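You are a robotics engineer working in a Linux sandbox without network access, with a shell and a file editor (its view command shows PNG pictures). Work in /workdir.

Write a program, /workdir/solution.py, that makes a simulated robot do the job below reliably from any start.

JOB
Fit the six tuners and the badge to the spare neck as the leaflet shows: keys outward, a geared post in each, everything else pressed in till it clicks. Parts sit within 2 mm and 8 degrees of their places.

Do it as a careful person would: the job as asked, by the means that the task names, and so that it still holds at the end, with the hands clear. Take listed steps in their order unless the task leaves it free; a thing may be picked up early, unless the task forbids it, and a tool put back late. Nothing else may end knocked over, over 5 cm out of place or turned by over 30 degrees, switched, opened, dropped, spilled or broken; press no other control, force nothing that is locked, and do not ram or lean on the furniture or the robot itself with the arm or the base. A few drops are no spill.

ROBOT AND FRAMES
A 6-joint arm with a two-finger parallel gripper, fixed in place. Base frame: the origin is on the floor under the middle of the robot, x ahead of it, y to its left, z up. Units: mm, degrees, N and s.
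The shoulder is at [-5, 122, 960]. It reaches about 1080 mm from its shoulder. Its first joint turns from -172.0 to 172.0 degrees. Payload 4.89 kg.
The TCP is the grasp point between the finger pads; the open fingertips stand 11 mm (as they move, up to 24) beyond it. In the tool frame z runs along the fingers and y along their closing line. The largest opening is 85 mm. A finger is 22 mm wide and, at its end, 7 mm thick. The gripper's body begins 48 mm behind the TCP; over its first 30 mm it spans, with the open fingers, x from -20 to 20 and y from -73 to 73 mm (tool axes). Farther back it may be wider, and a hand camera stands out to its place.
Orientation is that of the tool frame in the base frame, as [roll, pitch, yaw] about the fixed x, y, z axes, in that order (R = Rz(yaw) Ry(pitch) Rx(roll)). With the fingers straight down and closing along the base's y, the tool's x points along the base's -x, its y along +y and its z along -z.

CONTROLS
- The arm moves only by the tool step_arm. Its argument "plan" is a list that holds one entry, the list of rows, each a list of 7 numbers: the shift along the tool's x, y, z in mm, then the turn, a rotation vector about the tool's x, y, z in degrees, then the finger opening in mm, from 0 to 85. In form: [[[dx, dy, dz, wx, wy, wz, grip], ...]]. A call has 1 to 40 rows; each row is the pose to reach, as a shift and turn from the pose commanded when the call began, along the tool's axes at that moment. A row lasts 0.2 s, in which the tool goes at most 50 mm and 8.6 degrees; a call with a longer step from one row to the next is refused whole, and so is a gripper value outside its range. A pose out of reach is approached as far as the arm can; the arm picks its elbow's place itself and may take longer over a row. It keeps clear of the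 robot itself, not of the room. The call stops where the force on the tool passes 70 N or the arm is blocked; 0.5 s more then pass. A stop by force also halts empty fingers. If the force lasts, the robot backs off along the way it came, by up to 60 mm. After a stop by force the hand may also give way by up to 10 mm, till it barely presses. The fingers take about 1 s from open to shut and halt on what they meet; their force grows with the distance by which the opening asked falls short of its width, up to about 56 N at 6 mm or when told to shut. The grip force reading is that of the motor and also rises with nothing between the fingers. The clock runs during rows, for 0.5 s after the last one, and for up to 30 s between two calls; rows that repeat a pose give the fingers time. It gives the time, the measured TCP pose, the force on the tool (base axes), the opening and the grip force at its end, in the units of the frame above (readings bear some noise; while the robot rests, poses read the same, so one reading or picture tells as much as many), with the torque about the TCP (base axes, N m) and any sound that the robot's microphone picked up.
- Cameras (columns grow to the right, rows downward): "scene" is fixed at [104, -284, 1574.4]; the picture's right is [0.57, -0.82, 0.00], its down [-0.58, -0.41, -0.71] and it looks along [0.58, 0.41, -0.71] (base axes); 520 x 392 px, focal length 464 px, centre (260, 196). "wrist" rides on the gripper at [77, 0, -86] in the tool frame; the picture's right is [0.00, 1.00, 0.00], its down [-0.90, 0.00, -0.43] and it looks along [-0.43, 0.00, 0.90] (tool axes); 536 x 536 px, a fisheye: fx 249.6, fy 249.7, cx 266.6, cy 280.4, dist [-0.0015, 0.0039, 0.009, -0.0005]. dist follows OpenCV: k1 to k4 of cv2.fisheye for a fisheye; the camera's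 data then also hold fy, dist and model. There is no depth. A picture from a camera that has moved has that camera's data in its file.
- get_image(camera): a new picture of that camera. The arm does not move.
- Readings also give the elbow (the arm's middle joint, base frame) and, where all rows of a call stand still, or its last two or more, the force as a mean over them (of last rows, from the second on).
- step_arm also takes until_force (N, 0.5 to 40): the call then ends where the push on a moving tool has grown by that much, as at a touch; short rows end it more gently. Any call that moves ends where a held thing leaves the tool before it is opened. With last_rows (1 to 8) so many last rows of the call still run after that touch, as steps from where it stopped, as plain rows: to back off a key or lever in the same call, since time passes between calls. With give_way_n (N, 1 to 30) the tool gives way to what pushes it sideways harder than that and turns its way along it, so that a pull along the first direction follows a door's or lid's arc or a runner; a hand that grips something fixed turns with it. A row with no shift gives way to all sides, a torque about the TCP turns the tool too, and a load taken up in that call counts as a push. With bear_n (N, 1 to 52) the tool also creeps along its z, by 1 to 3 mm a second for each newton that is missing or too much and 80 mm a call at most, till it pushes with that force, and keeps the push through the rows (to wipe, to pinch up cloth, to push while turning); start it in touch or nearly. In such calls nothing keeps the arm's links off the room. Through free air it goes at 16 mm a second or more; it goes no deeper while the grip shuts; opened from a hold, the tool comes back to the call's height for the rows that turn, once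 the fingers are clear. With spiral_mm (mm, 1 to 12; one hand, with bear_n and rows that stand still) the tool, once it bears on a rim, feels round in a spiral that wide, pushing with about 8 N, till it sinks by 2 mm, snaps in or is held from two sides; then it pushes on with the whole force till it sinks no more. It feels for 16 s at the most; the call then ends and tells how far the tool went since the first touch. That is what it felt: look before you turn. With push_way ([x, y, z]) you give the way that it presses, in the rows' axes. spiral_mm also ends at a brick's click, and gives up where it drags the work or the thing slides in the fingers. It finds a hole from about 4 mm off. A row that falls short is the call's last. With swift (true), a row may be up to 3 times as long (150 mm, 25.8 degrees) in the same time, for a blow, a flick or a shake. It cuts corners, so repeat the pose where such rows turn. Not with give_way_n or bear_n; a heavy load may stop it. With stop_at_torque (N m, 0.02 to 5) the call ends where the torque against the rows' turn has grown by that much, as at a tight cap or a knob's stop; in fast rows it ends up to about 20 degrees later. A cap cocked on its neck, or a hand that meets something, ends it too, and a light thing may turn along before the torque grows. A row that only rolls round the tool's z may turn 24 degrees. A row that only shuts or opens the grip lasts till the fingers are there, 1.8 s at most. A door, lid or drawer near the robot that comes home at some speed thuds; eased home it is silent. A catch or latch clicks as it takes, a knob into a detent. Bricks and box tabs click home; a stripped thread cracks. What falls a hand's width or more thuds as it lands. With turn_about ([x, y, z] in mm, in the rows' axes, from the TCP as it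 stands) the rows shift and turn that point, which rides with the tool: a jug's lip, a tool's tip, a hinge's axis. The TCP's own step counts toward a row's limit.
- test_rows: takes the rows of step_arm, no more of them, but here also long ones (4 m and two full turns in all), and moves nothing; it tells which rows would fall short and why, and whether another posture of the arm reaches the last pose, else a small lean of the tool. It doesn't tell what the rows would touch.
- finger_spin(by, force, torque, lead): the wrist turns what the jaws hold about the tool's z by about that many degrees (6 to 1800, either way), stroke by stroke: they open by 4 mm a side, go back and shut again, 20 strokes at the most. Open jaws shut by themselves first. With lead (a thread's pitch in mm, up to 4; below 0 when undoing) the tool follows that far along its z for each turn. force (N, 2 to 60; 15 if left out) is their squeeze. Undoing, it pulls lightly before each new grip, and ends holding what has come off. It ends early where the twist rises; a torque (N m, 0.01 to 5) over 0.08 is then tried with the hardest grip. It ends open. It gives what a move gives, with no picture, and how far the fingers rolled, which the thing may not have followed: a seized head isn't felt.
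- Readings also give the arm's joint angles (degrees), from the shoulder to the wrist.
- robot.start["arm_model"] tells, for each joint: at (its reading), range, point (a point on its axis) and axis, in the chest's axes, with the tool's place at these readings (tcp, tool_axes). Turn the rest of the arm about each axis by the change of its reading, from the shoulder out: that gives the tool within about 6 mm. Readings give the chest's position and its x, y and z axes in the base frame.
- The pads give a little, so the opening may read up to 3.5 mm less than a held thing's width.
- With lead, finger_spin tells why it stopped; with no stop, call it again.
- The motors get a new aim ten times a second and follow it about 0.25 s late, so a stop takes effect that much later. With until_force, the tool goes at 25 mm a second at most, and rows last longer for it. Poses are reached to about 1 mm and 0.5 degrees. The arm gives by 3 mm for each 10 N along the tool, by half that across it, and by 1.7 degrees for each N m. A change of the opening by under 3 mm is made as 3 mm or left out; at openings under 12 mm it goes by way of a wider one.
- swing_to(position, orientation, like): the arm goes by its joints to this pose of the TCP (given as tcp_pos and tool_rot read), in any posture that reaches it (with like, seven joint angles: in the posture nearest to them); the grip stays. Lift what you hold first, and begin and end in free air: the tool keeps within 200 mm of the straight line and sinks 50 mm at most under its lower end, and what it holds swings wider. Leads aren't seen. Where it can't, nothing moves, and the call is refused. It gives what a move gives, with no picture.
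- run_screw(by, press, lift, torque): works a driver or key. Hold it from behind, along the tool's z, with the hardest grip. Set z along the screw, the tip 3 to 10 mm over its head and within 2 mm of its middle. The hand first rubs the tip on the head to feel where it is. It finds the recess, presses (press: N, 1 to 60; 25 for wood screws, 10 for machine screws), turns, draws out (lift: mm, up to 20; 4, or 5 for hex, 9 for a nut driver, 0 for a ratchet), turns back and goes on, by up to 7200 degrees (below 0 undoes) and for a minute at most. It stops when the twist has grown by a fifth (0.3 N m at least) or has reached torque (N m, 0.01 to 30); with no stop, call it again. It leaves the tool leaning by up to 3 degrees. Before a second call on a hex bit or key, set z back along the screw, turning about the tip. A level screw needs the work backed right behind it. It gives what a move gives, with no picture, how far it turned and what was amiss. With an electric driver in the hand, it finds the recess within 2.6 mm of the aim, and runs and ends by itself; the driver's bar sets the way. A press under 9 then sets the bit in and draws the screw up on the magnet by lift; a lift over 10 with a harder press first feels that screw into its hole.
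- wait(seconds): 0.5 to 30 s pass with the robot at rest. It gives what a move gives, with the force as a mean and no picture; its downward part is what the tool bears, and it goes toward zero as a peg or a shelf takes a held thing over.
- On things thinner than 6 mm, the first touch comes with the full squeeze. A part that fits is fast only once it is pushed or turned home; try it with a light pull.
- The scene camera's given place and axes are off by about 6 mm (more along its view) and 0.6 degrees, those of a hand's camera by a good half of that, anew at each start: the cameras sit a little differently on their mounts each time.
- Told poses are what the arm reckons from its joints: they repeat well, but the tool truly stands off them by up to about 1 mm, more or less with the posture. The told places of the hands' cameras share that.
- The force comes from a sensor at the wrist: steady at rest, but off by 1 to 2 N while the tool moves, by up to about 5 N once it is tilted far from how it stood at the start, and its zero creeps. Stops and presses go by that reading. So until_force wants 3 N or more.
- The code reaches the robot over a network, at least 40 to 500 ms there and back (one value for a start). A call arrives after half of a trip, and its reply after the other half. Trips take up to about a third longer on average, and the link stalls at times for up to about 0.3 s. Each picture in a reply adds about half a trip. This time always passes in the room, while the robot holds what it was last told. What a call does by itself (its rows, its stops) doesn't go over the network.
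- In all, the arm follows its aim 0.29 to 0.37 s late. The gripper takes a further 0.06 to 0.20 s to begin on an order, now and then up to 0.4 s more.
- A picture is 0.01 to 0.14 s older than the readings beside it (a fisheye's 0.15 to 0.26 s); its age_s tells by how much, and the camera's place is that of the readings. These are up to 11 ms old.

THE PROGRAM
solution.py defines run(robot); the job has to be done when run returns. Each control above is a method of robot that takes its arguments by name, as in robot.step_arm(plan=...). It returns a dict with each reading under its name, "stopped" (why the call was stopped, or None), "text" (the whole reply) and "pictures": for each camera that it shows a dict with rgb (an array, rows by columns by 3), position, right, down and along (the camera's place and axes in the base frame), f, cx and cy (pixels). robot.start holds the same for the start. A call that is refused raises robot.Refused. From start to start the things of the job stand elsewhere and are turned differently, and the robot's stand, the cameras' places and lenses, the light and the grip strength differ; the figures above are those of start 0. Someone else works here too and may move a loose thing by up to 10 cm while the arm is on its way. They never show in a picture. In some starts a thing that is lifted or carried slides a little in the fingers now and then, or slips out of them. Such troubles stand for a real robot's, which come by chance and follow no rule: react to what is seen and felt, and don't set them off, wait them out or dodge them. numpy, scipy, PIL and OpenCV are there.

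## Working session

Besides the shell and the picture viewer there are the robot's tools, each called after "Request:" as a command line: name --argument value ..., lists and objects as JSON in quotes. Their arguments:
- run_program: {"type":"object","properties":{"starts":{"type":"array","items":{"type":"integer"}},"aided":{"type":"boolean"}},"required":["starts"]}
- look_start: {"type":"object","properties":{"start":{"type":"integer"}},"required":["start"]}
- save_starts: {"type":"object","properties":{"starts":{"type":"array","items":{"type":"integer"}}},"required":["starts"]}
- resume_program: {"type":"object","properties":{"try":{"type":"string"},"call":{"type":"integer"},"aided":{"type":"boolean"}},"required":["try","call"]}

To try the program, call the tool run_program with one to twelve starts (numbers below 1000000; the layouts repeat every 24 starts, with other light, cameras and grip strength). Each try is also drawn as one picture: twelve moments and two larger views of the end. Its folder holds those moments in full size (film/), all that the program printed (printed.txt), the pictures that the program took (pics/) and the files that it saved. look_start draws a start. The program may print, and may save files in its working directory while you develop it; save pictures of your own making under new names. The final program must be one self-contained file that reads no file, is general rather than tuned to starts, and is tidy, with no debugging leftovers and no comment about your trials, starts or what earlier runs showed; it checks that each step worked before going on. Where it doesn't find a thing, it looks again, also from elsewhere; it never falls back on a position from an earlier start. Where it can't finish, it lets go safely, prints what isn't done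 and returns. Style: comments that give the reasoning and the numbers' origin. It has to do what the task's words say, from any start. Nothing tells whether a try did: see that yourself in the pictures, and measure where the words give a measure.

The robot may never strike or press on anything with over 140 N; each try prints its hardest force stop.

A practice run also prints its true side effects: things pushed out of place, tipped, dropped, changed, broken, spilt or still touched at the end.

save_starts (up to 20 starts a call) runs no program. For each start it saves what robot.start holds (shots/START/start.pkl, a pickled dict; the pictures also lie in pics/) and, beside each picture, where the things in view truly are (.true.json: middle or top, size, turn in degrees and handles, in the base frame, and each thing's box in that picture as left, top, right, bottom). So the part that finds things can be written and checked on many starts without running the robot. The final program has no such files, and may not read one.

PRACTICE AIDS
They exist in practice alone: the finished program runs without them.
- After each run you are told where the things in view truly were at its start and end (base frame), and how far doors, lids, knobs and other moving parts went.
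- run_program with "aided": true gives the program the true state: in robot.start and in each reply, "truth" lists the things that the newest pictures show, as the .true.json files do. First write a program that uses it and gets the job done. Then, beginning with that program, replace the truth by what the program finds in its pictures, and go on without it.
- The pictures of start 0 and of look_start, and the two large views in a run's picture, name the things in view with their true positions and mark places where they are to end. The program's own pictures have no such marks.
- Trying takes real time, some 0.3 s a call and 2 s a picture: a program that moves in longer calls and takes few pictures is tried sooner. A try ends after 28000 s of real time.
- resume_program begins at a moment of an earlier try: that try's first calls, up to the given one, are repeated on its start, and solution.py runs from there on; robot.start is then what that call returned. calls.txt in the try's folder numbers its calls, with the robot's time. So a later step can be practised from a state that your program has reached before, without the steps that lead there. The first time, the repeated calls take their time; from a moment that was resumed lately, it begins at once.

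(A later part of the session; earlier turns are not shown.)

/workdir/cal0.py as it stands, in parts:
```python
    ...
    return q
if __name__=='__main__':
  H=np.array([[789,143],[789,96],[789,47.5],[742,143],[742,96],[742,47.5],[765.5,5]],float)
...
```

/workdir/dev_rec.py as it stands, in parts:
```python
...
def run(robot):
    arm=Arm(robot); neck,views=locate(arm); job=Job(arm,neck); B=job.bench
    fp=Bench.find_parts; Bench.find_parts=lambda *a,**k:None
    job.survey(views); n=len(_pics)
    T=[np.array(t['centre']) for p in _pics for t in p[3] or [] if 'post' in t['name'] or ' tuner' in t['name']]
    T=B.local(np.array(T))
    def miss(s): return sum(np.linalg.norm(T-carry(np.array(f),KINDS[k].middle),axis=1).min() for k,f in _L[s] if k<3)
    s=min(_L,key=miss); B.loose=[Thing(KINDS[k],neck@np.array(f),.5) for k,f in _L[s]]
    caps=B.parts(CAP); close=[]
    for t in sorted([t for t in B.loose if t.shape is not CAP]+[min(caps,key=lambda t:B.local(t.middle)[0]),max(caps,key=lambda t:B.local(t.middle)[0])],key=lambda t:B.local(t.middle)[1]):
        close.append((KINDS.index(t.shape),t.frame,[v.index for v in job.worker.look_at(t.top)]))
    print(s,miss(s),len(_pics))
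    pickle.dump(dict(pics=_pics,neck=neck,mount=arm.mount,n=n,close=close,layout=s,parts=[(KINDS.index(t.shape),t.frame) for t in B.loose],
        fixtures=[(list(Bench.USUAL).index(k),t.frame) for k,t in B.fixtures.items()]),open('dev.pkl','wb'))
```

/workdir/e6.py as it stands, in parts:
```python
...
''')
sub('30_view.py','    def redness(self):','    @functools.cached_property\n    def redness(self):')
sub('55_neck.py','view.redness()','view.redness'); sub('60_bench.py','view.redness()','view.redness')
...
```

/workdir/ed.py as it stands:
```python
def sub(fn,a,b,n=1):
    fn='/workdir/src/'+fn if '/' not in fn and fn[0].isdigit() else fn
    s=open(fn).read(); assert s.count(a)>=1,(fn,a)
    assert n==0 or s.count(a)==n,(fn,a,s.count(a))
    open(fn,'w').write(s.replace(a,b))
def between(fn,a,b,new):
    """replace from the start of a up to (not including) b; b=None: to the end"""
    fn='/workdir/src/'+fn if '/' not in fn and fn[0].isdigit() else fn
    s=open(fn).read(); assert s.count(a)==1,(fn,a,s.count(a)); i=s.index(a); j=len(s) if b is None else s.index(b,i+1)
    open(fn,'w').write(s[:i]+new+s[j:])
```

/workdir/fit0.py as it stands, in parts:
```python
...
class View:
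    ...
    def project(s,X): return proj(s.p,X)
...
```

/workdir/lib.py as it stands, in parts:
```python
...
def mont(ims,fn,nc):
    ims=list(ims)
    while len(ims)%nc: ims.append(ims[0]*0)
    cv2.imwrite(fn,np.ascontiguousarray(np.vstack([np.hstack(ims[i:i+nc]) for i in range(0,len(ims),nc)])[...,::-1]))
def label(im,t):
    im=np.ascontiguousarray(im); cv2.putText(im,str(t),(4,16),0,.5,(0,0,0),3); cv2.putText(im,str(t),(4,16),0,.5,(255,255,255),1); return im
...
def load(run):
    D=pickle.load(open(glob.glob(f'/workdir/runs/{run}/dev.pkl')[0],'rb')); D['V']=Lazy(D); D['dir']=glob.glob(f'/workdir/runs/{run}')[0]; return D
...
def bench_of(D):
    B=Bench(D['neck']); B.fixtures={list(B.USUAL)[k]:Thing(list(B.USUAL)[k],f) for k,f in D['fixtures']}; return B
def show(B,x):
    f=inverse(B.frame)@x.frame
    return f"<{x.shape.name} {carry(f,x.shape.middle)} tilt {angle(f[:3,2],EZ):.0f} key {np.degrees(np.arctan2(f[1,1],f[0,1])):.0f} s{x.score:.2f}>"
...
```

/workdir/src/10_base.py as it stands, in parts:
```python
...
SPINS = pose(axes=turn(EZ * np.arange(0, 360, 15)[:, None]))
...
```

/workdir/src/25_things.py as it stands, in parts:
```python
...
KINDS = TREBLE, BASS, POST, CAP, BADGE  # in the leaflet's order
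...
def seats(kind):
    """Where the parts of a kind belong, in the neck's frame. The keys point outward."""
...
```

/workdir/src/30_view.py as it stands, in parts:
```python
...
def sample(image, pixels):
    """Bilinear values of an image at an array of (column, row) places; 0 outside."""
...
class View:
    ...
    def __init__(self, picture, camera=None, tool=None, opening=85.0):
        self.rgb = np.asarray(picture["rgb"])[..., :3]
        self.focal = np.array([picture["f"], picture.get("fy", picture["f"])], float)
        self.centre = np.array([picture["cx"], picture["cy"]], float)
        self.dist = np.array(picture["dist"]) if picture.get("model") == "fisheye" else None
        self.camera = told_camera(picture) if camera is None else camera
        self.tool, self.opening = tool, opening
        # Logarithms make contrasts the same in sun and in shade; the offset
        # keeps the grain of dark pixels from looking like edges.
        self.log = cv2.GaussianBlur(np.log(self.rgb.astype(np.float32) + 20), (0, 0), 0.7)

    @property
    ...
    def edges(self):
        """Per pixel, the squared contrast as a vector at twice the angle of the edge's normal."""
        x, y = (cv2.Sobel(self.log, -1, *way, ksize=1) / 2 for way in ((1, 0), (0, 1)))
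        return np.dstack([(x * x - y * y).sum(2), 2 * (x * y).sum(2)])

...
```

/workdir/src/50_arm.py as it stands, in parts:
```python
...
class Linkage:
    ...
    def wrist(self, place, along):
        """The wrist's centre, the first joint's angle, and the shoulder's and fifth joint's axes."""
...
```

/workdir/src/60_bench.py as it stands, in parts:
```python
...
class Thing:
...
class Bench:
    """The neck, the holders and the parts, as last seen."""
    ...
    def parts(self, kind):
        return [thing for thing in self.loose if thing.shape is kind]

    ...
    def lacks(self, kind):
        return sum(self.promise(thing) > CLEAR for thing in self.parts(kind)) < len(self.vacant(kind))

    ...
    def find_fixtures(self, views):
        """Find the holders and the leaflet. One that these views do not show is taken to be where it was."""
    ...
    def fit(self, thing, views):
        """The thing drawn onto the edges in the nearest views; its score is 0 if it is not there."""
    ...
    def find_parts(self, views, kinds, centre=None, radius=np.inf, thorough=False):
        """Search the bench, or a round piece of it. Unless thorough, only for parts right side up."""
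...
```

View /workdir/v/a.png

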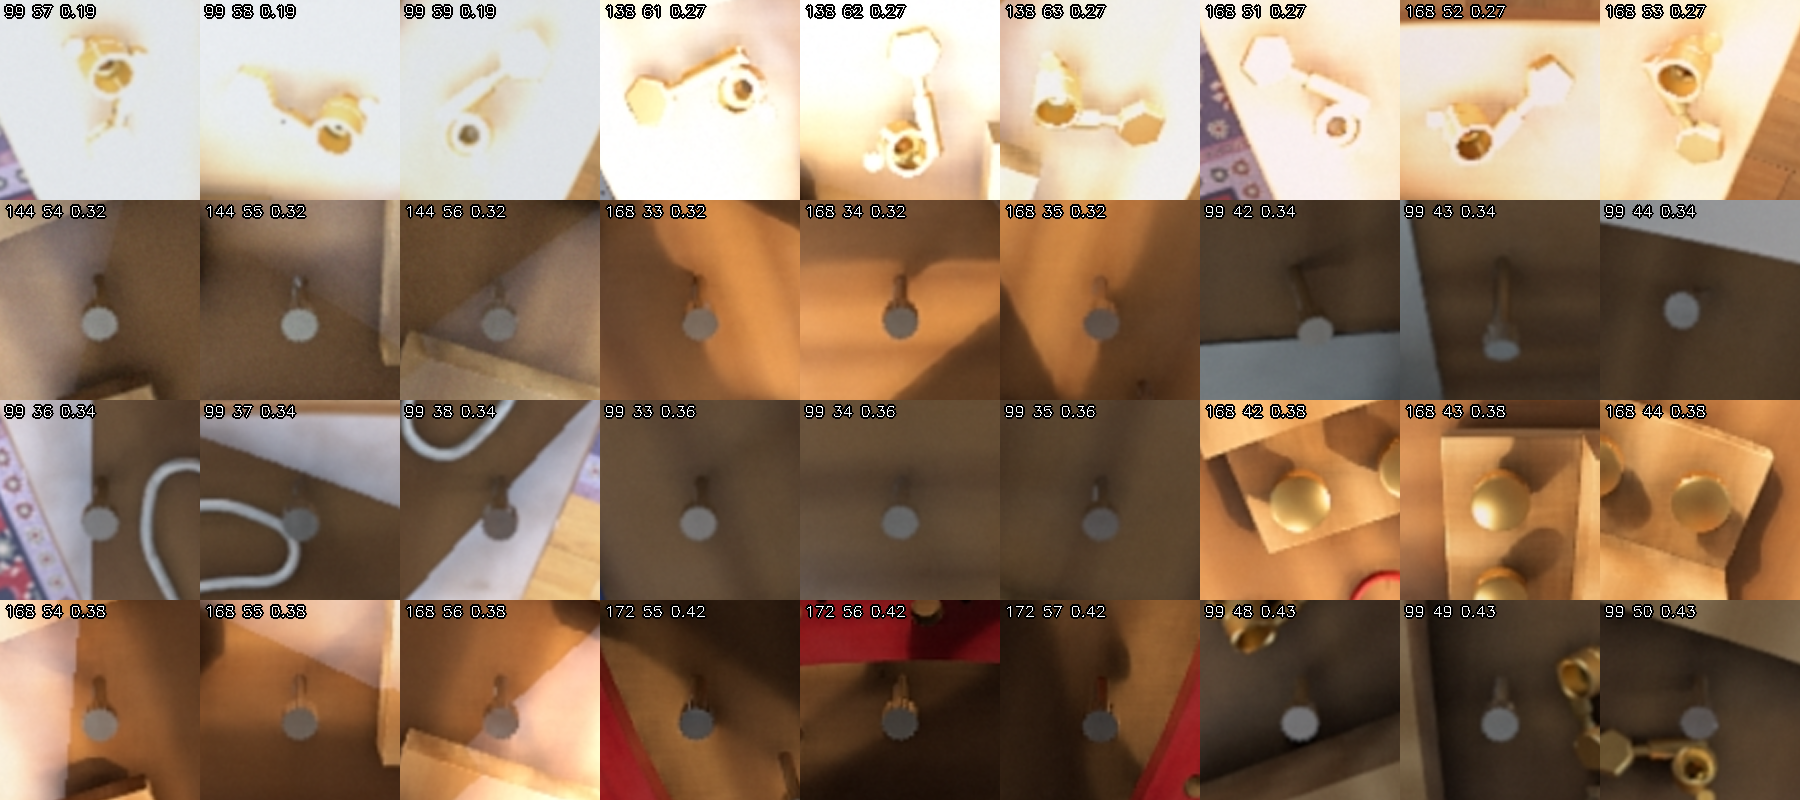

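```bash
cd /workdir; export OMP_NUM_THREADS=1 OPENBLAS_NUM_THREADS=1
cat > t_o.py <<'E'
from lib import *
# close clarity at the known poses under several highlight curves
def setc(c,p):
    def edges(self):
        rgb=self.rgb.astype(np.float32)
        im=cv2.GaussianBlur(np.log(rgb+20)+c*(rgb/255)**p,(0,0),0.7)
        x, y = (cv2.Sobel(im, -1, *way, ksize=1) / 2 for way in ((1, 0), (0, 1)))
        return np.dstack([(x * x - y * y).sum(2), 2 * (x * y).sum(2)])
    e=functools.cached_property(edges); e.__set_name__(View,'edges'); View.edges=e
if __name__=='__main__':
    opts=[(0,4),(.5,4),(1,4),(1,6),(1.5,6),(1,8),(2,8)]
    for r in sys.argv[1:]:
        D=load(r); B=bench_of(D)
        for k,f,idx in D['close']:
            out=[]
            br=np.mean([np.median(sample(D['V'][i].rgb,D['V'][i].project(f[:3,3]+35*SPINS[:,:3,0]))) for i in idx])
            if br<150: continue
            for o in opts:
                setc(*o); D['V'].c.clear()
                V=[D['V'][i] for i in idx]; t=B.fit(Thing(KINDS[k],f),V); out.append(t.score)
            print(r[9:],KINDS[k].name[:6],'%3.0f'%br,' '.join('%.2f'%s for s in out),flush=True)
E
(python t_o.py 028_start99 028_start138 028_start168 > /tmp/o1 &  python t_o.py 028_start172 028_start177 028_start144 >/tmp/o2; wait); cat /tmp/o1 /tmp/o2
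```

```text
99 post 197 0.31 0.35 0.38 0.37 0.38 0.36 0.38
99 bass t 228 0.19 0.28 0.35 0.35 0.39 0.34 0.41
99 treble 196 0.44 0.50 0.52 0.52 0.53 0.51 0.53
138 badge 202 0.56 0.65 0.67 0.67 0.68 0.67 0.67
138 treble 230 0.27 0.39 0.44 0.45 0.48 0.46 0.50
168 treble 232 0.27 0.37 0.43 0.43 0.47 0.43 0.49
172 post 197 0.58 0.66 0.69 0.67 0.68 0.66 0.67
172 treble 190 0.59 0.63 0.63 0.62 0.62 0.62 0.61
172 treble 167 0.57 0.58 0.59 0.58 0.58 0.58 0.58
177 treble 159 0.53 0.55 0.56 0.54 0.55 0.53 0.53
177 bass t 162 0.45 0.48 0.48 0.48 0.48 0.48 0.47
144 treble 152 0.47 0.52 0.53 0.52 0.53 0.51 0.52
```

```bash
cd /workdir; export OMP_NUM_THREADS=1 OPENBLAS_NUM_THREADS=1
cat > t_q.py <<'E'
from t_o import *
# the survey on a recording: python t_q.py c p runs...
c,p=float(sys.argv[1]),float(sys.argv[2])
if c>=0: setc(c,p)
for r in sys.argv[3:]:
    D=load(r); B=Bench(D['neck']); V=D['V'][:D['n']]; t0=time.time()
    B.find_fixtures(V); fx=dict((list(B.USUAL)[k],f) for k,f in D['fixtures'])
    print(r,'fix',*['%.2f/%.1f'%(t.score,np.linalg.norm((t.frame-fx[k])[:3,3])) for k,t in B.fixtures.items()])
    B.find_parts(V,KINDS); lack=[k for k in KINDS if B.lacks(k)]; B.find_parts(V,lack,thorough=True)
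    T=[Thing(KINDS[k],f) for k,f in D['parts']]
    for kind in KINDS:
        tr=[];gh=[]
        for t in B.parts(kind):
            d=min(np.linalg.norm(t.middle-u.middle) for u in T if u.shape is kind)
            (tr if d<6 else gh).append(t)
        print('  ',kind.name[:6],'true',*['%.2f'%t.score for t in tr],'MISSING'*(len(tr)<len(seats(kind))),'| ghosts',*[show(B,t).replace(kind.name,'') for t in gh])
    print('  lack',[k.name for k in lack],'%.0f s'%(time.time()-t0),flush=True)
E
R="028_start99 028_start138 028_start168 028_start172 028_start177 028_start144"
(timeout 570 python t_q.py 0 4 $R > /tmp/o1 &  timeout 570 python t_q.py 2 8 $R >/tmp/o2; wait); cat /tmp/o1; echo; cat /tmp/o2
```

```text
028_start99 fix 0.52/0.0 0.64/0.0 0.63/0.0 0.52/0.1
   treble true 0.49 0.42 0.41  | ghosts
   bass t true 0.49 0.46 0.22  | ghosts
   post true 0.57 0.52 0.47 0.38 0.35 0.24  | ghosts
   cap true 0.62 0.60 0.60 0.60 0.58 0.55  | ghosts
   badge true 0.67  | ghosts
  lack ['bass tuner', 'post'] 239 s
028_start138 fix 0.67/0.0 0.71/0.0 0.69/0.0 0.71/0.0
   treble true 0.71 0.54 0.32  | ghosts
   bass t true 0.62 0.57 0.39  | ghosts
   post true 0.53 0.51 0.50 0.45 0.43 0.42  | ghosts
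   cap true 0.64 0.60 0.60 0.59 0.58 0.58  | ghosts < [-128.3 -218.6   13.4] tilt 0 key 135 s0.27> < [-207.  -296.     2.8] tilt 0 key 135 s0.24>
   badge true 0.49  | ghosts
  lack [] 68 s
028_start168 fix 0.74/0.0 0.72/0.0 0.75/0.0 0.67/0.1
   treble true 0.63 0.59 0.27  | ghosts
   bass t true 0.57 0.57 0.52  | ghosts
   post true 0.62 0.62 0.53 0.52 0.46 0.44  | ghosts < [171.7 286.9  23. ] tilt 3 key 90 s0.21>
   cap true 0.68 0.67 0.66 0.65 0.48 0.40  | ghosts
   badge true 0.60  | ghosts
  lack ['treble tuner'] 201 s

028_start99 fix 0.62/0.0 0.64/0.0 0.68/0.1 0.52/0.1
   treble true 0.52 0.50 0.42  | ghosts
   bass t true 0.52 0.44 0.43  | ghosts
   post true 0.57 0.52 0.48 0.47 0.35 0.24  | ghosts
   cap true 0.62 0.61 0.61 0.61 0.59 0.56  | ghosts
   badge true 0.67  | ghosts
  lack ['post'] 103 s
028_start138 fix 0.74/0.0 0.73/0.0 0.76/0.1 0.71/0.0
   treble true 0.71 0.53 0.49  | ghosts
   bass t true 0.62 0.57 0.44  | ghosts
   post true 0.54 0.53 0.52 0.48 0.43 0.42  | ghosts
   cap true 0.66 0.65 0.63 0.63 0.63 0.63  | ghosts < [-206.8 -293.9    3.9] tilt 0 key 135 s0.34> < [-128.5 -218.5   13.2] tilt 0 key 135 s0.26>
   badge true 0.57  | ghosts
  lack [] 79 s
028_start168 fix 0.80/0.1 0.72/0.1 0.80/0.1 0.67/0.1
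   treble true 0.62 0.58 0.49  | ghosts
   bass t true 0.58 0.57 0.54  | ghosts
   post true 0.68 0.62 0.56 0.54 0.48 0.44  | ghosts < [171.7 286.9  23.2] tilt 3 key 90 s0.22>
   cap true 0.68 0.68 0.67 0.65 0.54 0.47  | ghosts
   badge true 0.60  | ghosts
  lack [] 70 s
028_start172 fix 0.70/0.0 0.72/0.0 0.73/0.0 0.47/0.0
   treble true 0.57 0.55 0.52  | ghosts
   bass t true 0.62 0.61 0.54  | ghosts
   post true 0.65 0.62 0.55 0.52 0.48 0.46  | ghosts
   cap true 0.69 0.65 0.63 0.61 0.57 0.56  | ghosts < [   7.5 -220.    14.1] tilt 0 key 90 s0.33> < [ -77.5 -213.4   13.8] tilt 0 key 90 s0.27>
   badge true 0.70  | ghosts
  lack [] 68 s
028_start177 fix 0.50/0.1 0.69/0.0 0.67/0.1 0.43/0.3
   treble true 0.49 0.46 0.45  | ghosts
   bass t true 0.53 0.42 0.40  | ghosts
   post true 0.53 0.51 0.48 0.47 0.43 0.43  | ghosts
   cap true 0.47 0.44 0.44 0.39 0.34 0.29  | ghosts
   badge true 0.45  | ghosts
  lack ['cap'] 98 s
028_start144 fix 0.65/0.0 0.62/0.0 0.57/0.0 0.53/0.0
   treble true 0.59 0.53 0.49  | ghosts
   bass t true 0.54 0.52 0.50  | ghosts
   post true 0.59 0.57 0.52 0.48 0.45 0.41  | ghosts < [ 38.9 124.6  22.3] tilt 3 key 90 s0.23>
   cap true 0.62 0.56 0.51 0.50 0.48 0.45  | ghosts
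   badge true 0.56  | ghosts
  lack [] 69 s
```

```bash
cd /workdir; cat src/70_planning.py
```

```text
# ---------------------------------------------------------------- planning

class Cloud:
    """Surface points in small bundles, so that most of them need not be tested one by one."""

    def __init__(self, *groups):
        """Each group is (points, margin); the margin covers the gaps between the points."""
        bundles = [(bundle, margin) for points, margin in groups for bundle in self.split(points)]
        self.points, self.margins = (np.array(column) for column in zip(*bundles))
        self.centres = (self.points.min(1) + self.points.max(1)) / 2
        self.radii = np.linalg.norm(self.points - self.centres[:, None], axis=2).max(1) + self.margins

    def split(self, points, size=40):
        if len(points) <= size:
            return [np.resize(points, (size, 3))]
        order = np.argsort(points[:, np.ptp(points, axis=0).argmax()])
        return [bundle for half in np.array_split(points[order], 2) for bundle in self.split(half)]

    def clearance(self, frames, solids, enough):
        """For each frame, the least distance to the solids, capped at enough."""
        if len(frames) > 400:
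            return np.concatenate([self.clearance(block, solids, enough) for block in blocks(frames, 400)])
        least = np.full(len(frames), float(enough))
        centres = carry(frames, self.centres)
        reach = (np.linalg.norm(self.centres, axis=1) + self.radii).max() + enough
        for solid in solids:
            near = np.flatnonzero((least > 2 * GRAZE) & (solid.distance(frames[:, :3, 3]) < reach))
            if len(near):
                rows, bundles = np.nonzero(solid.distance(centres[near]) - self.radii < least[near, None])
                gaps = solid.distance(carry(frames[near[rows]], self.points[bundles])).min(1) - self.margins[bundles]
                np.minimum.at(least, near[rows], gaps)
        return least


@functools.cache
def hand_cloud(opening, slim=0):
    return Cloud(*zip((shape.surface for shape in hand(opening)), (0, 2 - slim / 2, 5 - slim)))


def stances_of(tilts):
    """Ways to hold the hand: tilted ahead or back by these angles, and to either side."""
    stances = np.array([tool_pose((0, 0, 0), 0, tilt) @ pose(axes=turn(EX * aside))
                        for tilt, aside in lattice(tilts, [-42, -21, 0, 21, 42])])
    return stances[angle(stances[:, :3, 2], -EZ) < STEEPEST]


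STEEPEST = 63  # tilted further, the gripper's body would come down on the bench
STANCES = stances_of(np.arange(-42, STEEPEST, 4))  # to let a part go in


@functools.cache
def lowest_of_hand(opening, slim):
    """How high the hand's lowest point is over the TCP in each of STANCES."""
    cloud = hand_cloud(opening, slim)
    return (cloud.points @ STANCES[:, 2, :3].T - cloud.margins[:, None, None]).min((0, 1))


@functools.cache
def part_cloud(kind):
    return Cloud((kind.surface, 0))


def crowding(clearance):
    """The cost of a clearance. Under 1 mm, the arm's own error, the fingers may graze: a last resort."""
    return np.where(clearance < GRAZE, np.inf, 7 / np.maximum(clearance, 1) + 20 * np.maximum(1 - clearance, 0))


APPROACH = 30  # the last stretch to and from a grip runs along the fingers
GRAZE = -1.5   # the arm gives this much under a push of 5 to 10 N
OPEN = 50      # with this much room round a part, any grip will do
SAFE = 78      # height over the bench for travel; the tallest thing, a fitted cap, stands 67 high


def gaping(width):
    """The opening with which to approach: 4.5 mm to spare on each side, three times the usual error."""
    return width + 9 if width else 0


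def uprighting(rise):
    """The cost of a part whose axis rises by this sine. A grip rights it by 50 degrees; 90 more take another."""
    return np.maximum(np.degrees(np.arccos(np.clip(rise, -1, 1))) - 22, 0) / 3


@functools.cache
def fates(kind):
    """What it costs to let a part go on the bench with each of SIGHTS pointing up."""
    # It rolls the way that lowers its centre of mass fastest; the mean of its surface is near that.
    levers, ups = kind.surface.mean(0) - kind.hull, SIGHTS
    for _ in range(600):
        heights = ups @ levers.T
        touching = np.exp((heights - heights.max(1, keepdims=True)) / 0.1)
        rolling = (ups @ kind.ups.T).max(1, keepdims=True) < np.cos(np.radians(7))
        ups = unit(ups - 0.002 * rolling * touching @ levers / touching.sum(1, keepdims=True))
    fall = (SIGHTS @ levers.T).max(1) - heights.max(1)
    # One that leans backward is so barely balanced that it counts as lying on its back.
    costs = uprighting(np.where(ups[:, 2] < -0.2, -1, ups[:, 2]))
    # The part may be 13 degrees off in the fingers.
    alike = SIGHTS @ SIGHTS.T > np.cos(np.radians(13))
    return alike @ costs / alike.sum(1) + fall / 2


def raised(frames, heights, grips):
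    """For each grip, the tool poses that hold the part at these heights over the frames, and what the fall costs."""
    targets = np.concatenate([shifted(frames, height * EZ) for height in heights])
    costs = np.repeat(0.5 * (np.array(heights) - heights[0]), len(frames))
    return targets @ grips[:, None], np.tile(costs, (len(grips), 1))


@dataclasses.dataclass
class Pinch:
    """Tool poses in a part's frame that grip it across one width, and what each costs in itself."""
    width: int
    tools: np.ndarray
    costs: np.ndarray
    on_wall: bool = False


def square_pinch(width, frames, low, high, others, skew=0):
    """The fingers close along the y of any of the frames, on a piece that spans from low to high in their z.

    They spare the other pieces, and may lean, so that a part that lies askew goes in upright.
    They meet the piece on two lines, skew mm to either side.
    """
    width = round(width)
    tip = fingertip(width)
    # Each end of the piece is approached from its own half of the directions.
    end, lean, aside, depth = lattice([0, 1], np.arange(-90, 91, 10), [-7.5, -4, 0, 4, 7.5], [1, 2.5, 4, 5.5, 7]).T
    anchors = EZ * np.where(end, high - 4, low + 4)[:, None]
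    tools = pose(anchors, turn(EY * (180 * end + lean)[:, None])) @ pose(np.c_[-aside, 0 * aside, depth - tip])
    lines = carry(inverse(tools), lattice([-skew, skew], [0], np.arange(low + 0.125, high, 0.25)))
    padded = (abs(lines[..., 0]) < 10.5) & (lines[..., 2] < tip - 0.5)
    # The more of the lines the pads cover, the less the part can swivel.
    length = np.minimum(0.25 * padded.reshape(len(tools), 2, -1).sum(2).min(1), 15)
    firm = length >= 4
    tools = (frames[:, None] @ tools[firm]).reshape(-1, 4, 4)
    costs = np.tile(22 / length[firm] + (aside[firm] / 8) ** 2, len(frames))
    room = np.minimum(*(hand_cloud(opening).clearance(tools, others, 4) for opening in (width, gaping(width))))
    return Pinch(width, tools[room > 1], (costs + 0.6 * (crowding(room) - crowding(4)))[room > 1])


@functools.cache
def round_pinch(kind, piece, spin):
    on_wall = piece is kind.wall
    others = kind.solids[2:] if on_wall else [solid for solid in kind.solids if solid is not piece]
    frames = flat_pose(0, 0, 0, spin) @ SPINS[:None if kind.keyed else 1]
    return dataclasses.replace(square_pinch(2 * piece.radius, frames, piece.low, piece.high, others), on_wall=on_wall)


def level_pinch(thing, piece):
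    """A pinch on a round piece, with its steps round the part so placed that one has both fingertips equally low."""
    x, y, z = thing.frame[2, :3]
    return round_pinch(thing.shape, piece, 3 * round(np.degrees(np.arctan2(y, x)) / 3) % 15 if abs(z) < 0.99 else 0)


@functools.cache
def key_pinch(kind):
    """A pinch on the faces of a tuner's key. Its shank is thinner, and so not in the way."""
    cup, spigot, barrel, _, key, *tab = kind.solids
    half, widest = KEY[1]
    faces = pose((key.corners[:, 0].mean(), widest, (key.low + key.high) / 2), np.array([EY, EZ, EX]).T)
    return square_pinch(key.high - key.low, faces @ SPINS[::12], 2 - half, half - 2, [cup, spigot, barrel, *tab], 3)


@functools.lru_cache(maxsize=4)
def rough_pinches(thing):
    """Pinches on whatever two spots of a part face each other as it lies, in steps of 4 mm in width."""
    kind, found = thing.shape, []
    stances = stances_of(np.arange(-36, 61, 12))
    frames = inverse(thing.frame) @ (pose(thing.middle) @ SPINS[:, None] @ stances).reshape(-1, 4, 4)
    points = carry(inverse(frames), kind.surface).astype(np.float32)
    x, y, z = np.moveaxis(points, 2, 0)
    for aside, depth in lattice(np.arange(-28, 29, 7), np.arange(-6, 15, 4)).tolist():
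        # The same spots must be met first if the pads are 1.5 mm off.
        within = np.minimum(11 - abs(x - aside), depth - z)
        reach = np.where(within > -1.5, [y, -y], -np.inf)
        met = (reach > reach.max(2, keepdims=True) - 0.8) & (within > 1.5)
        good = met.any(2).all(0)
        one, other = (met[:, good, :, None] * points[good]).sum(2) / met[:, good].sum(2)[..., None]
        width, slant = (one - other)[:, 1], angle(one - other, EY)
        places = np.c_[np.full(len(one), aside), (one + other)[:, 1] / 2, depth - fingertip(width)]
        # A part twists out of a shallow or slanting bite, and one held off its middle may swivel.
        bite = np.minimum((met * within).max(2).min(0)[good], 8)
        costs = 4 + 24 / bite + slant / 3 + np.linalg.norm(one + other, axis=1) / 12
        holds = (slant < 15) & (width > 8)
        found.append(((frames[good] @ pose(places))[holds], costs[holds], 4 * np.rint(width[holds] / 4)))
    tools, costs, widths = map(np.concatenate, zip(*found))
    return [Pinch(round(width), tools[widths == width], costs[widths == width]) for width in np.unique(widths)]


@dataclasses.dataclass
class Plan:
    cost: float = np.inf
    pick: np.ndarray = None    # the tool's pose as it grips
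    target: np.ndarray = None  # the part's frame as it is let go
    width: int = 0             # between the pads; 0 if the shut fingers drag the part
    on_wall: bool = False      # whether they hold it by its round wall


class Planner:
    def __init__(self, arm, bench):
        self.arm, self.bench = arm, bench
        self.hub = bench.frame @ tool_pose((-130, 30, 220))  # well clear of everything
        self.failed = []  # tool poses of grips that did not work
        self.slim = 0     # how much is taken off the generous outlines of the gripper's body and the arm

    def room(self, tools, opening, solids, enough):
        """The hand's and the arm's clearance at each pose; below 0 where it is out of reach."""
        _, fine, links = self.arm.linkage.solve(tools)
        least = np.full(len(tools), 2 * GRAZE)
        if fine.any():
            # The wrist's and the forearm's housings are under 55 mm in radius.
            arm = np.min([solid.distance(links[fine]).min(1) for solid in solids], 0) - 55 + self.slim
            cloud = hand_cloud(round(opening), self.slim)
            least[fine] = np.minimum(arm, cloud.clearance(tools[fine], solids, enough))
        return least

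    def height(self, frames, shape):
        """How far the shape's lowest point is over the bench."""
        return (frames[..., 2, :3] @ shape.hull.T).min(-1) + frames[..., 2, 3] - self.bench.frame[2, 3]

    def aloft(self, tools, load=None):
        """The tool poses raised until the fingers, open or shut, and their load are at a safe height."""
        lowest = np.minimum(self.height(tools, hand(85)[0]), self.height(tools, hand(13)[0]))
        if load:
            lowest = np.minimum(lowest, self.height(tools @ load.frame, load.shape))
        return shifted(tools, EZ * np.maximum(SAFE - lowest, 0)[..., None])

    def turning(self, tools):
        """How many degrees the last joint must turn to get there, and whether it is in reach."""
        joints, fine, _ = self.arm.linkage.solve(tools)
        return abs(joints[..., 5] - self.arm.linkage.solve(self.arm.tool)[0][5]), fine

    def effort(self, tools, width, easy_tilt):
        """What a pose costs before its neighbours are minded: its tilt, and the turn to get there."""
        tilts = angle(tools[..., :3, 2], -EZ)
        costs = np.full(tilts.shape, np.inf)
        live = tilts < STEEPEST
        live[live] = self.height(tools[live], hand(gaping(width))[0]) > 0.9
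        turns, fine = self.turning(tools[live])
        fine &= self.turning(self.aloft(tools[live]))[1]
        costs[live] = np.where(fine, (tilts[live] / easy_tilt) ** 2 + turns / 150, np.inf)
        return costs

    def crowded(self, tools, costs, width, solids):
        """These costs, with that of the room round the fingers: open, shut, and on their ways in and out."""
        live = np.isfinite(costs)
        tools, least = tools[live], np.full(live.sum(), 7.0)
        back = tools @ pose(-APPROACH * EZ)
        trials = [(poses, gaping(width)) for poses in (tools, back, self.aloft(back))]
        for poses, opening in trials + [(tools, width), (shifted(tools, 25 * EZ), width)] * bool(width):
            fits = least > GRAZE
            if fits.any():
                least[fits] = np.minimum(least[fits], self.room(poses[fits], opening, solids, 7))
        costs = costs.copy()
        costs[live] += crowding(least)
        return costs

    def setbacks(self, tools):
        """The cost of being within 15 mm and about 25 degrees of grips that did not work."""
        return sum(10 * (np.linalg.norm((tools - failed)[..., :3, :] / (0.4, 0.4, 0.4, 15), axis=-2).max(-1) < 1)
                   for failed in self.failed)

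    def grasp(self, thing, pinch, placings, easy_tilt, best):
        """The best way to grip the thing and let it go again, if it beats the best so far.

        For each grip, placings gives the tool poses in which the part may be let go, and their costs.
        """
        solids, spins = self.bench.solids(but=[thing]), thing.shape.spins
        picks = thing.frame @ spins @ pinch.tools[:, None]
        pick_costs = self.effort(picks, pinch.width, 35) + self.setbacks(picks) + pinch.costs[:, None]

        def placed(grips):
            places, costs = placings(pinch.tools[grips])
            return places, costs + self.effort(places, pinch.width, easy_tilt)

        # Clearances are slow to work out, so the grips are tried in order of their lower bounds.
        bounds = pick_costs.min(1) + 2 * crowding(7)
        for grips in blocks(np.flatnonzero(bounds < best.cost), 100):
            bounds[grips] += placed(grips)[1].min(1)
        for grips in blocks(np.argsort(bounds), 120 // len(spins)):
            if bounds[grips[0]] >= best.cost:
                break
            here = self.crowded(picks[grips], pick_costs[grips], pinch.width, solids)
            places, so_far = placed(grips)
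            so_far += here.min(1)[:, None]
            worth = (so_far + crowding(7) < best.cost) & (so_far <= np.sort(so_far)[:, :32].max(1, keepdims=True))
            totals = self.crowded(places, np.where(worth, so_far, np.inf), pinch.width, solids)
            k, j = np.unravel_index(totals.argmin(), totals.shape)
            if totals[k, j] < best.cost:
                pick = picks[grips[k], here[k].argmin()]
                best = Plan(totals[k, j], pick, places[k, j] @ inverse(pick) @ thing.frame, pinch.width, pinch.on_wall)
        return best

    def fitting(self, thing, seat):
        """The best way to take the thing straight to its seat."""
        kind = thing.shape
        # The fingers are wider than the cup, so they let a post go with its gear over the rim, more so if they lean.
        # The badge is thin; they may meet the head once its stem is well in.
        heights = {POST: (10.5, 17), BADGE: (2.5,)}.get(kind, (0,))
        placings = functools.partial(raised, seat @ kind.spins, heights)
        return self.grasp(thing, level_pinch(thing, kind.wall), placings, 15, Plan())

    def setting_aside(self, thing, limit=np.inf):
        """The best way to lay the thing in the open, more upright if it needs that, for under this cost."""
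        bench, kind, best = self.bench, thing.shape, Plan(limit)
        holes = [hole for hole in bench.sockets(POST) if all(one.distance(hole + 4 * EZ) > 12 for one in bench.loose)]
        if kind is POST and holes:
            frames = (pose(np.array(holes))[:, None] @ SPINS[::2]).reshape(-1, 4, 4)
            best = self.grasp(thing, level_pinch(thing, kind.wall), functools.partial(raised, frames, [6]), 35, best)
        # A part that has room already gains little from being moved, unless it ends more upright.
        roomy = self.openness(thing.middle[None], bench.solids(but=[thing]), OPEN)[0] >= OPEN
        outcomes = fates(kind) + 20 * (roomy & (fates(kind) > uprighting(thing.frame[2, 2]) - 3))
        spots = self.free_spots([thing])
        pinches = [level_pinch(thing, piece) for piece in kind.solids[:2]] + ([key_pinch(kind)] if kind.keyed else [])
        for pinch in pinches + rough_pinches(thing):
            placings = functools.partial(self.releases, kind, outcomes, spots, pinch.width)
            best = self.grasp(thing, pinch, placings, 35, best)
        return Plan() if best.pick is None else best

    def releases(self, kind, outcomes, spots, width, grips):
        """For each grip, the tool poses at these spots from which the part settles best, and their costs."""
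        ups = np.einsum("gij,tj->gti", grips[:, :3, :3], STANCES[:, 2, :3])
        # The TCP's height as the part touches the bench, and as the hand comes within 2 mm of it.
        resting = (ups * grips[:, None, :3, 3]).sum(2) - (ups @ kind.hull.T).min(2)
        heights = np.maximum(resting, 2 - lowest_of_hand(gaping(width), self.slim))
        costs = outcomes[nearest_sight(ups)] + (heights - resting) / 2 + abs(STANCES[:, 2, 1]) * 4
        chosen = np.argsort(costs + (angle(STANCES[:, :3, 2], -EZ) / 35) ** 2)[:, :6:5]
        heights, costs = (np.take_along_axis(values, chosen, 1) for values in (heights, costs))
        stands = (pose(spots[:, :3])[:, None] @ SPINS[::2]).reshape(-1, 4, 4)
        tools = stands @ shifted(STANCES[chosen], heights[..., None] * EZ)[:, :, None]
        # The next grip comes from the part's upper side, where the hand has most room and reach if that faces the robot.
        tops = (tools @ inverse(grips)[:, None, None])[..., :3, :3] @ kind.ups[0]
        away = (tops * unit((stands[:, :3, 3] - self.arm.linkage.base) * (1, 1, 0))).sum(-1)
        costs = costs[..., None] + 6 * np.maximum(away + 0.7, 0) + np.repeat(spots[:, 3], len(SPINS[::2]))
        return tools.reshape(-1, 2 * len(stands), 4, 4), costs.reshape(-1, 2 * len(stands))

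    def laying_down(self, load, width):
        """The frame in which to let go of a part that is in the hand already."""
        kind, grips = load.shape, inverse(load.frame)[None]
        (tools,), (costs,) = self.releases(kind, fates(kind), self.free_spots([]), width, grips)
        costs += self.effort(tools, width, 35)
        return tools[np.lexsort([costs, self.crowded(tools, costs, width, self.bench.solids())])[0]] @ load.frame

    def dragging(self, thing):
        """Where the shut fingertips can bear on the thing, and where they then draw it to get it into the open."""
        solids = self.bench.solids(but=[thing])
        points = carry(thing.frame, thing.shape.surface)
        # Points that face up, off the edges; the highest in each 6 mm square.
        tops = points[thing.distance(points - 2.5 * EZ) < -1.5]
        tops = tops[np.argsort(-tops[:, 2])]
        tops = tops[np.unique(np.rint(tops[:, :2] / 6), axis=0, return_index=True)[1]]
        # A tilted fingertip bears with its rear edge.
        stances = np.array([tool_pose((0, 0, 0), yaw, tilt) @ pose((-11 * np.sign(tilt), 0, -fingertip(0)))
                            for yaw, tilt in lattice(np.arange(0, 360, 15), np.arange(-36, 49, 12))])
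        tools = np.concatenate([shifted(stances, top) for top in tops])
        costs = self.effort(tools, 0, 35) + self.setbacks(tools) + np.repeat(
            (points[:, 2].max() - tops[:, 2]) / 4 + np.linalg.norm(tops - thing.middle, axis=1) / 10, len(stances))
        costs = self.crowded(tools, costs, 0, solids)
        order = np.argsort(costs)[:min(np.isfinite(costs).sum(), 60)]
        tools, costs = tools[order], costs[order]
        shifts = np.concatenate([SPINS[:, :3, 0] * far for far in (20, 35, 55)])
        shifts = shifts[self.passable(thing, shifts + 2 * EZ, 2 * EZ, solids)]
        # It is the round wall that has to come into the open.
        gains = self.openness(carry(thing.frame, np.zeros(3)) + shifts, solids, OPEN) - np.linalg.norm(shifts, axis=1) / 6
        # Dragging is less sure than a grip, and it topples a post that stands on its gear.
        costs += 45 + uprighting(thing.frame[2, 2]) + 35 * (thing.shape is POST and abs(thing.frame[2, 2]) > 0.9)
        best = Plan()
        for k in np.argsort(-gains)[:12 * bool(len(tools))]:
            room = np.min([self.room(shifted(tools, share * shifts[k]), 0, solids, 7) for share in (0.3, 0.6, 1)], 0)
            totals = costs + crowding(room) + (OPEN - gains[k]) / 4
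            if totals.min() < best.cost:
                best = Plan(totals.min(), tools[totals.argmin()], shifted(thing.frame, shifts[k]))
        return best

    def tamping(self, point):
        """The best upright pose in which the shut fingertips touch this point, or None."""
        tools = tool_pose(point + EZ * fingertip(0)) @ SPINS
        costs = self.crowded(shifted(tools, 4 * EZ), self.effort(shifted(tools, 4 * EZ), 0, 15), 0, self.bench.solids())
        return tools[costs.argmin()] if costs.min() < np.inf else None

    def passable(self, thing, ends, starts, solids):
        """Whether the thing can move straight between these offsets without getting tighter than it lies."""
        steps = starts + (ends - starts) * np.linspace(0, 1, 13)[:, None, None]
        frames = pose(thing.frame[:3, 3] + steps.reshape(-1, 3), thing.frame[:3, :3])
        room = part_cloud(thing.shape).clearance(frames, solids[1:], 1.5).reshape(steps.shape[:2])
        return room.min(0) > np.maximum(room[0], -2) - 0.5

    def way_out(self, thing, tool, width):
        """Two offsets to pass before the part is lifted: a little up, then sideways.

        That frees it from under an overhang, and leaves the bench's edge, over which a part would be lost if it fell.
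        """
        solids = self.bench.solids(but=[thing])
        shifts = np.vstack([np.zeros(3)] + [SPINS[::2, :3, 0] * far for far in (8, 16, 26, 40, 65, 100)])
        # Just off the ground, or over the tray or the rack; in any case out of its socket.
        rises = np.maximum([3, 25, 45], (thing.shape.lead + 5) * self.bench.in_socket(thing))
        rises = np.repeat(rises, len(shifts))[:, None] * EZ
        ends = rises + np.tile(shifts, (3, 1))
        stops = 0 * ends + 1.5 * EZ, rises, ends, ends * (1, 1, 0) + 70 * EZ
        blocked = sum(~self.passable(thing, end, start, solids) for start, end in zip(stops, stops[1:]))
        offsets = np.stack([(rises + ends) / 2, ends, ends + 15 * EZ, ends + 35 * EZ])
        room = self.room(pose(tool[:3, 3] + offsets.reshape(-1, 3), tool[:3, :3]), width, solids, 4)
        inland = self.bench.local(thing.middle + np.stack([rises, ends]))[..., 0] - EDGE
        peril = np.maximum(120 - inland, 0) / 15
        costs = (20 * blocked + np.minimum(crowding(room.reshape(4, -1).min(0)), 60) + peril[1]
                 + rises[:, 2] / SAFE * peril[0] + np.linalg.norm(ends, axis=1) / 40)
        return rises[costs.argmin()], ends[costs.argmin()]

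    def openness(self, points, solids, enough):
        """How much room there is over these places. The bench's edge counts at 0.7 of its distance."""
        points = points * (1, 1, 0) + (self.bench.frame[2, 3] + np.array([10, 35, 60]))[:, None, None] * EZ
        room = np.min([solid.distance(points).min(0) for solid in solids[1:]], 0)
        return np.minimum(np.minimum(room, enough), 0.7 * (self.bench.local(points[0])[:, 0] - EDGE))

    def free_spots(self, but):
        """Three open places to lay a part down, as rows of x, y, z and cost. A hand that leans wants 85 mm of room."""
        spots = carry(self.bench.frame, lattice(np.arange(-215, -70, 10), np.arange(-130, 520, 10), [0]))
        far = np.maximum(np.linalg.norm(spots - self.arm.linkage.base, axis=1) - 850, 0)
        costs, chosen = (85 - self.openness(spots, self.bench.solids(but), 85) + far / 3) / 6, []
        for _ in range(3):
            chosen.append(np.r_[spots[costs.argmin()], costs.min()])
            costs[np.linalg.norm(spots - chosen[-1][:3], axis=1) < 100] = np.inf
        return np.array(chosen) - (0, 0, 0, chosen[0][3])

    def route(self, goal, load=None):
        """Waypoints to the goal that keep the arm, the hand and its load clear, or None."""
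        start, opening = self.arm.aim, np.clip(self.arm.width, 0, 85)
        # A floor over the parts also clears those that have not been seen.
        solids = self.bench.solids() + [box((-300, 425), (-700, 690), (0, 52)).placed(self.bench.frame)]
        hub = self.hub[:3, 3]

        def room(tools):
            least = self.room(tools, opening, solids, 10)
            return np.minimum(least, part_cloud(load.shape).clearance(tools @ load.frame, solids, 10)) if load else least

        def detours(tool):
            return [[]] + [[shifted(tool, share * (hub - tool[:3, 3]) + 20 * EZ)] for share in (0.12, 0.4, 1)]

        needed = min(room(np.array([start, goal])).min(), 10) - 1.5
        ways = sorted(itertools.product(enumerate(detours(start)), ([], [self.hub]), enumerate(detours(goal))),
                      key=lambda way: way[0][0] + way[2][0] + 5 * len(way[1]))
        for (_, first), middle, (_, last) in ways:
            stops = [start, *first, *middle, *last, goal]
            tools = np.concatenate([self.arm.linkage.path(a, b, 12) for a, b in zip(stops, stops[1:])])
            if room(tools).min() > max(needed, -1.5):
                return stops[1:]
        return None

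    def outlook(self, point, distance, bearing, avoid):
        """A safe tool pose that shows the point clear of the fingers, or None.

        It is as nearly upright as may be, faces about this bearing, and keeps 55 mm from the eyes to avoid.
        """
        axes = np.array([tool_pose((0, 0, 0), yaw_of(self.bench.frame) + bearing + yaw, tilt)[:3, :3]
                         for yaw, tilt in lattice(np.arange(0, 360, 15), [0, -15, 12, 24, 36, 46])])
        offsets = lattice([5, 40], [0, 45, -45], [distance, distance + 35])
        tools = self.aloft(pose(point - np.einsum("aij,oj->aoi", axes, offsets), axes[:, None]).reshape(-1, 4, 4))
        costs = np.linalg.norm(turn_of(axes[0].T @ axes), axis=1)[:, None] + np.abs(offsets - offsets[0]).sum(1) / 3
        eyes = (tools @ self.arm.mount)[:, :3, 3]
        good = self.turning(tools)[1]
        for eye in avoid:
            good &= np.linalg.norm(eyes - eye, axis=1) > 55
        order = np.argsort(np.where(good, costs.ravel(), np.inf))[:good.sum()]
        solids, hiders = self.bench.solids(), self.bench.hiders(point)
        for batch in blocks(order, 30):
            for k in batch[self.room(tools[batch], 85, solids, 12) > 10]:
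                if not hidden(point, eyes[k], hiders):
                    return tools[k]
        return None
```

```bash
cd /workdir; export OMP_NUM_THREADS=1 OPENBLAS_NUM_THREADS=1
cat > e13.py <<'E'
from ed import *
sub('30_view.py','''        self.log = cv2.GaussianBlur(np.log(self.rgb.astype(np.float32) + 20), (0, 0), 0.7)
''','''        self.log = cv2.GaussianBlur(np.log(self.rgb.astype(np.float32) + 20), (0, 0), 0.7)
''')
sub('30_view.py','''        x, y = (cv2.Sobel(self.log, -1, *way, ksize=1) / 2 for way in ((1, 0), (0, 1)))
''','''        # The camera flattens what is nearly white, as all is in direct sun. This stretches the top fifth out again.
        stretched = self.log + cv2.GaussianBlur(2 * (self.rgb / np.float32(255)) ** 8, (0, 0), 0.7)
        x, y = (cv2.Sobel(stretched, -1, *way, ksize=1) / 2 for way in ((1, 0), (0, 1)))
''')
E
python e13.py; ls shots | tr '\n' ' '
python - <<'E'
from lib import *
ims=[]
L=sorted(int(x) for x in __import__('os').listdir('shots') if x.isdigit() and int(x)>=99)
rows=[]
for s in L:
    im=cv2.imread(glob.glob(f'shots/{s}/pics/*scene.png')[0])[...,::-1]
    w=cv2.imread(glob.glob(f'shots/{s}/pics/*wrist.png')[0])[...,::-1]
    rows.append(((im.min(2)>205).mean(),s,im))
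rows.sort(key=lambda r:-r[0])
mont([label(r[2].copy(),r[1]) for r in rows[:12]],'v/a.png',4)
print([(r[1],round(r[0],3)) for r in rows[:20]])
E
```

```text
0 1 10 11 12 120 121 122 123 124 125 126 127 128 129 13 130 131 132 133 134 135 136 137 138 139 14 140 141 142 143 144 145 146 147 148 149 15 150 151 152 153 154 155 156 157 158 159 16 160 161 162 163 164 165 166 167 168 169 17 170 171 172 173 174 175 176 177 178 18 19 2 20 21 22 23 3 4 5 56 58 6 61 7 8 9 99 [(149, np.float64(0.093)), (136, np.float64(0.092)), (134, np.float64(0.088)), (168, np.float64(0.084)), (145, np.float64(0.073)), (99, np.float64(0.062)), (139, np.float64(0.058)), (174, np.float64(0.057)), (142, np.float64(0.057)), (154, np.float64(0.057)), (128, np.float64(0.054)), (162, np.float64(0.053)), (138, np.float64(0.053)), (176, np.float64(0.052)), (155, np.float64(0.049)), (169, np.float64(0.048)), (140, np.float64(0.045)), (161, np.float64(0.045)), (122, np.float64(0.041)), (124, np.float64(0.041))]
```

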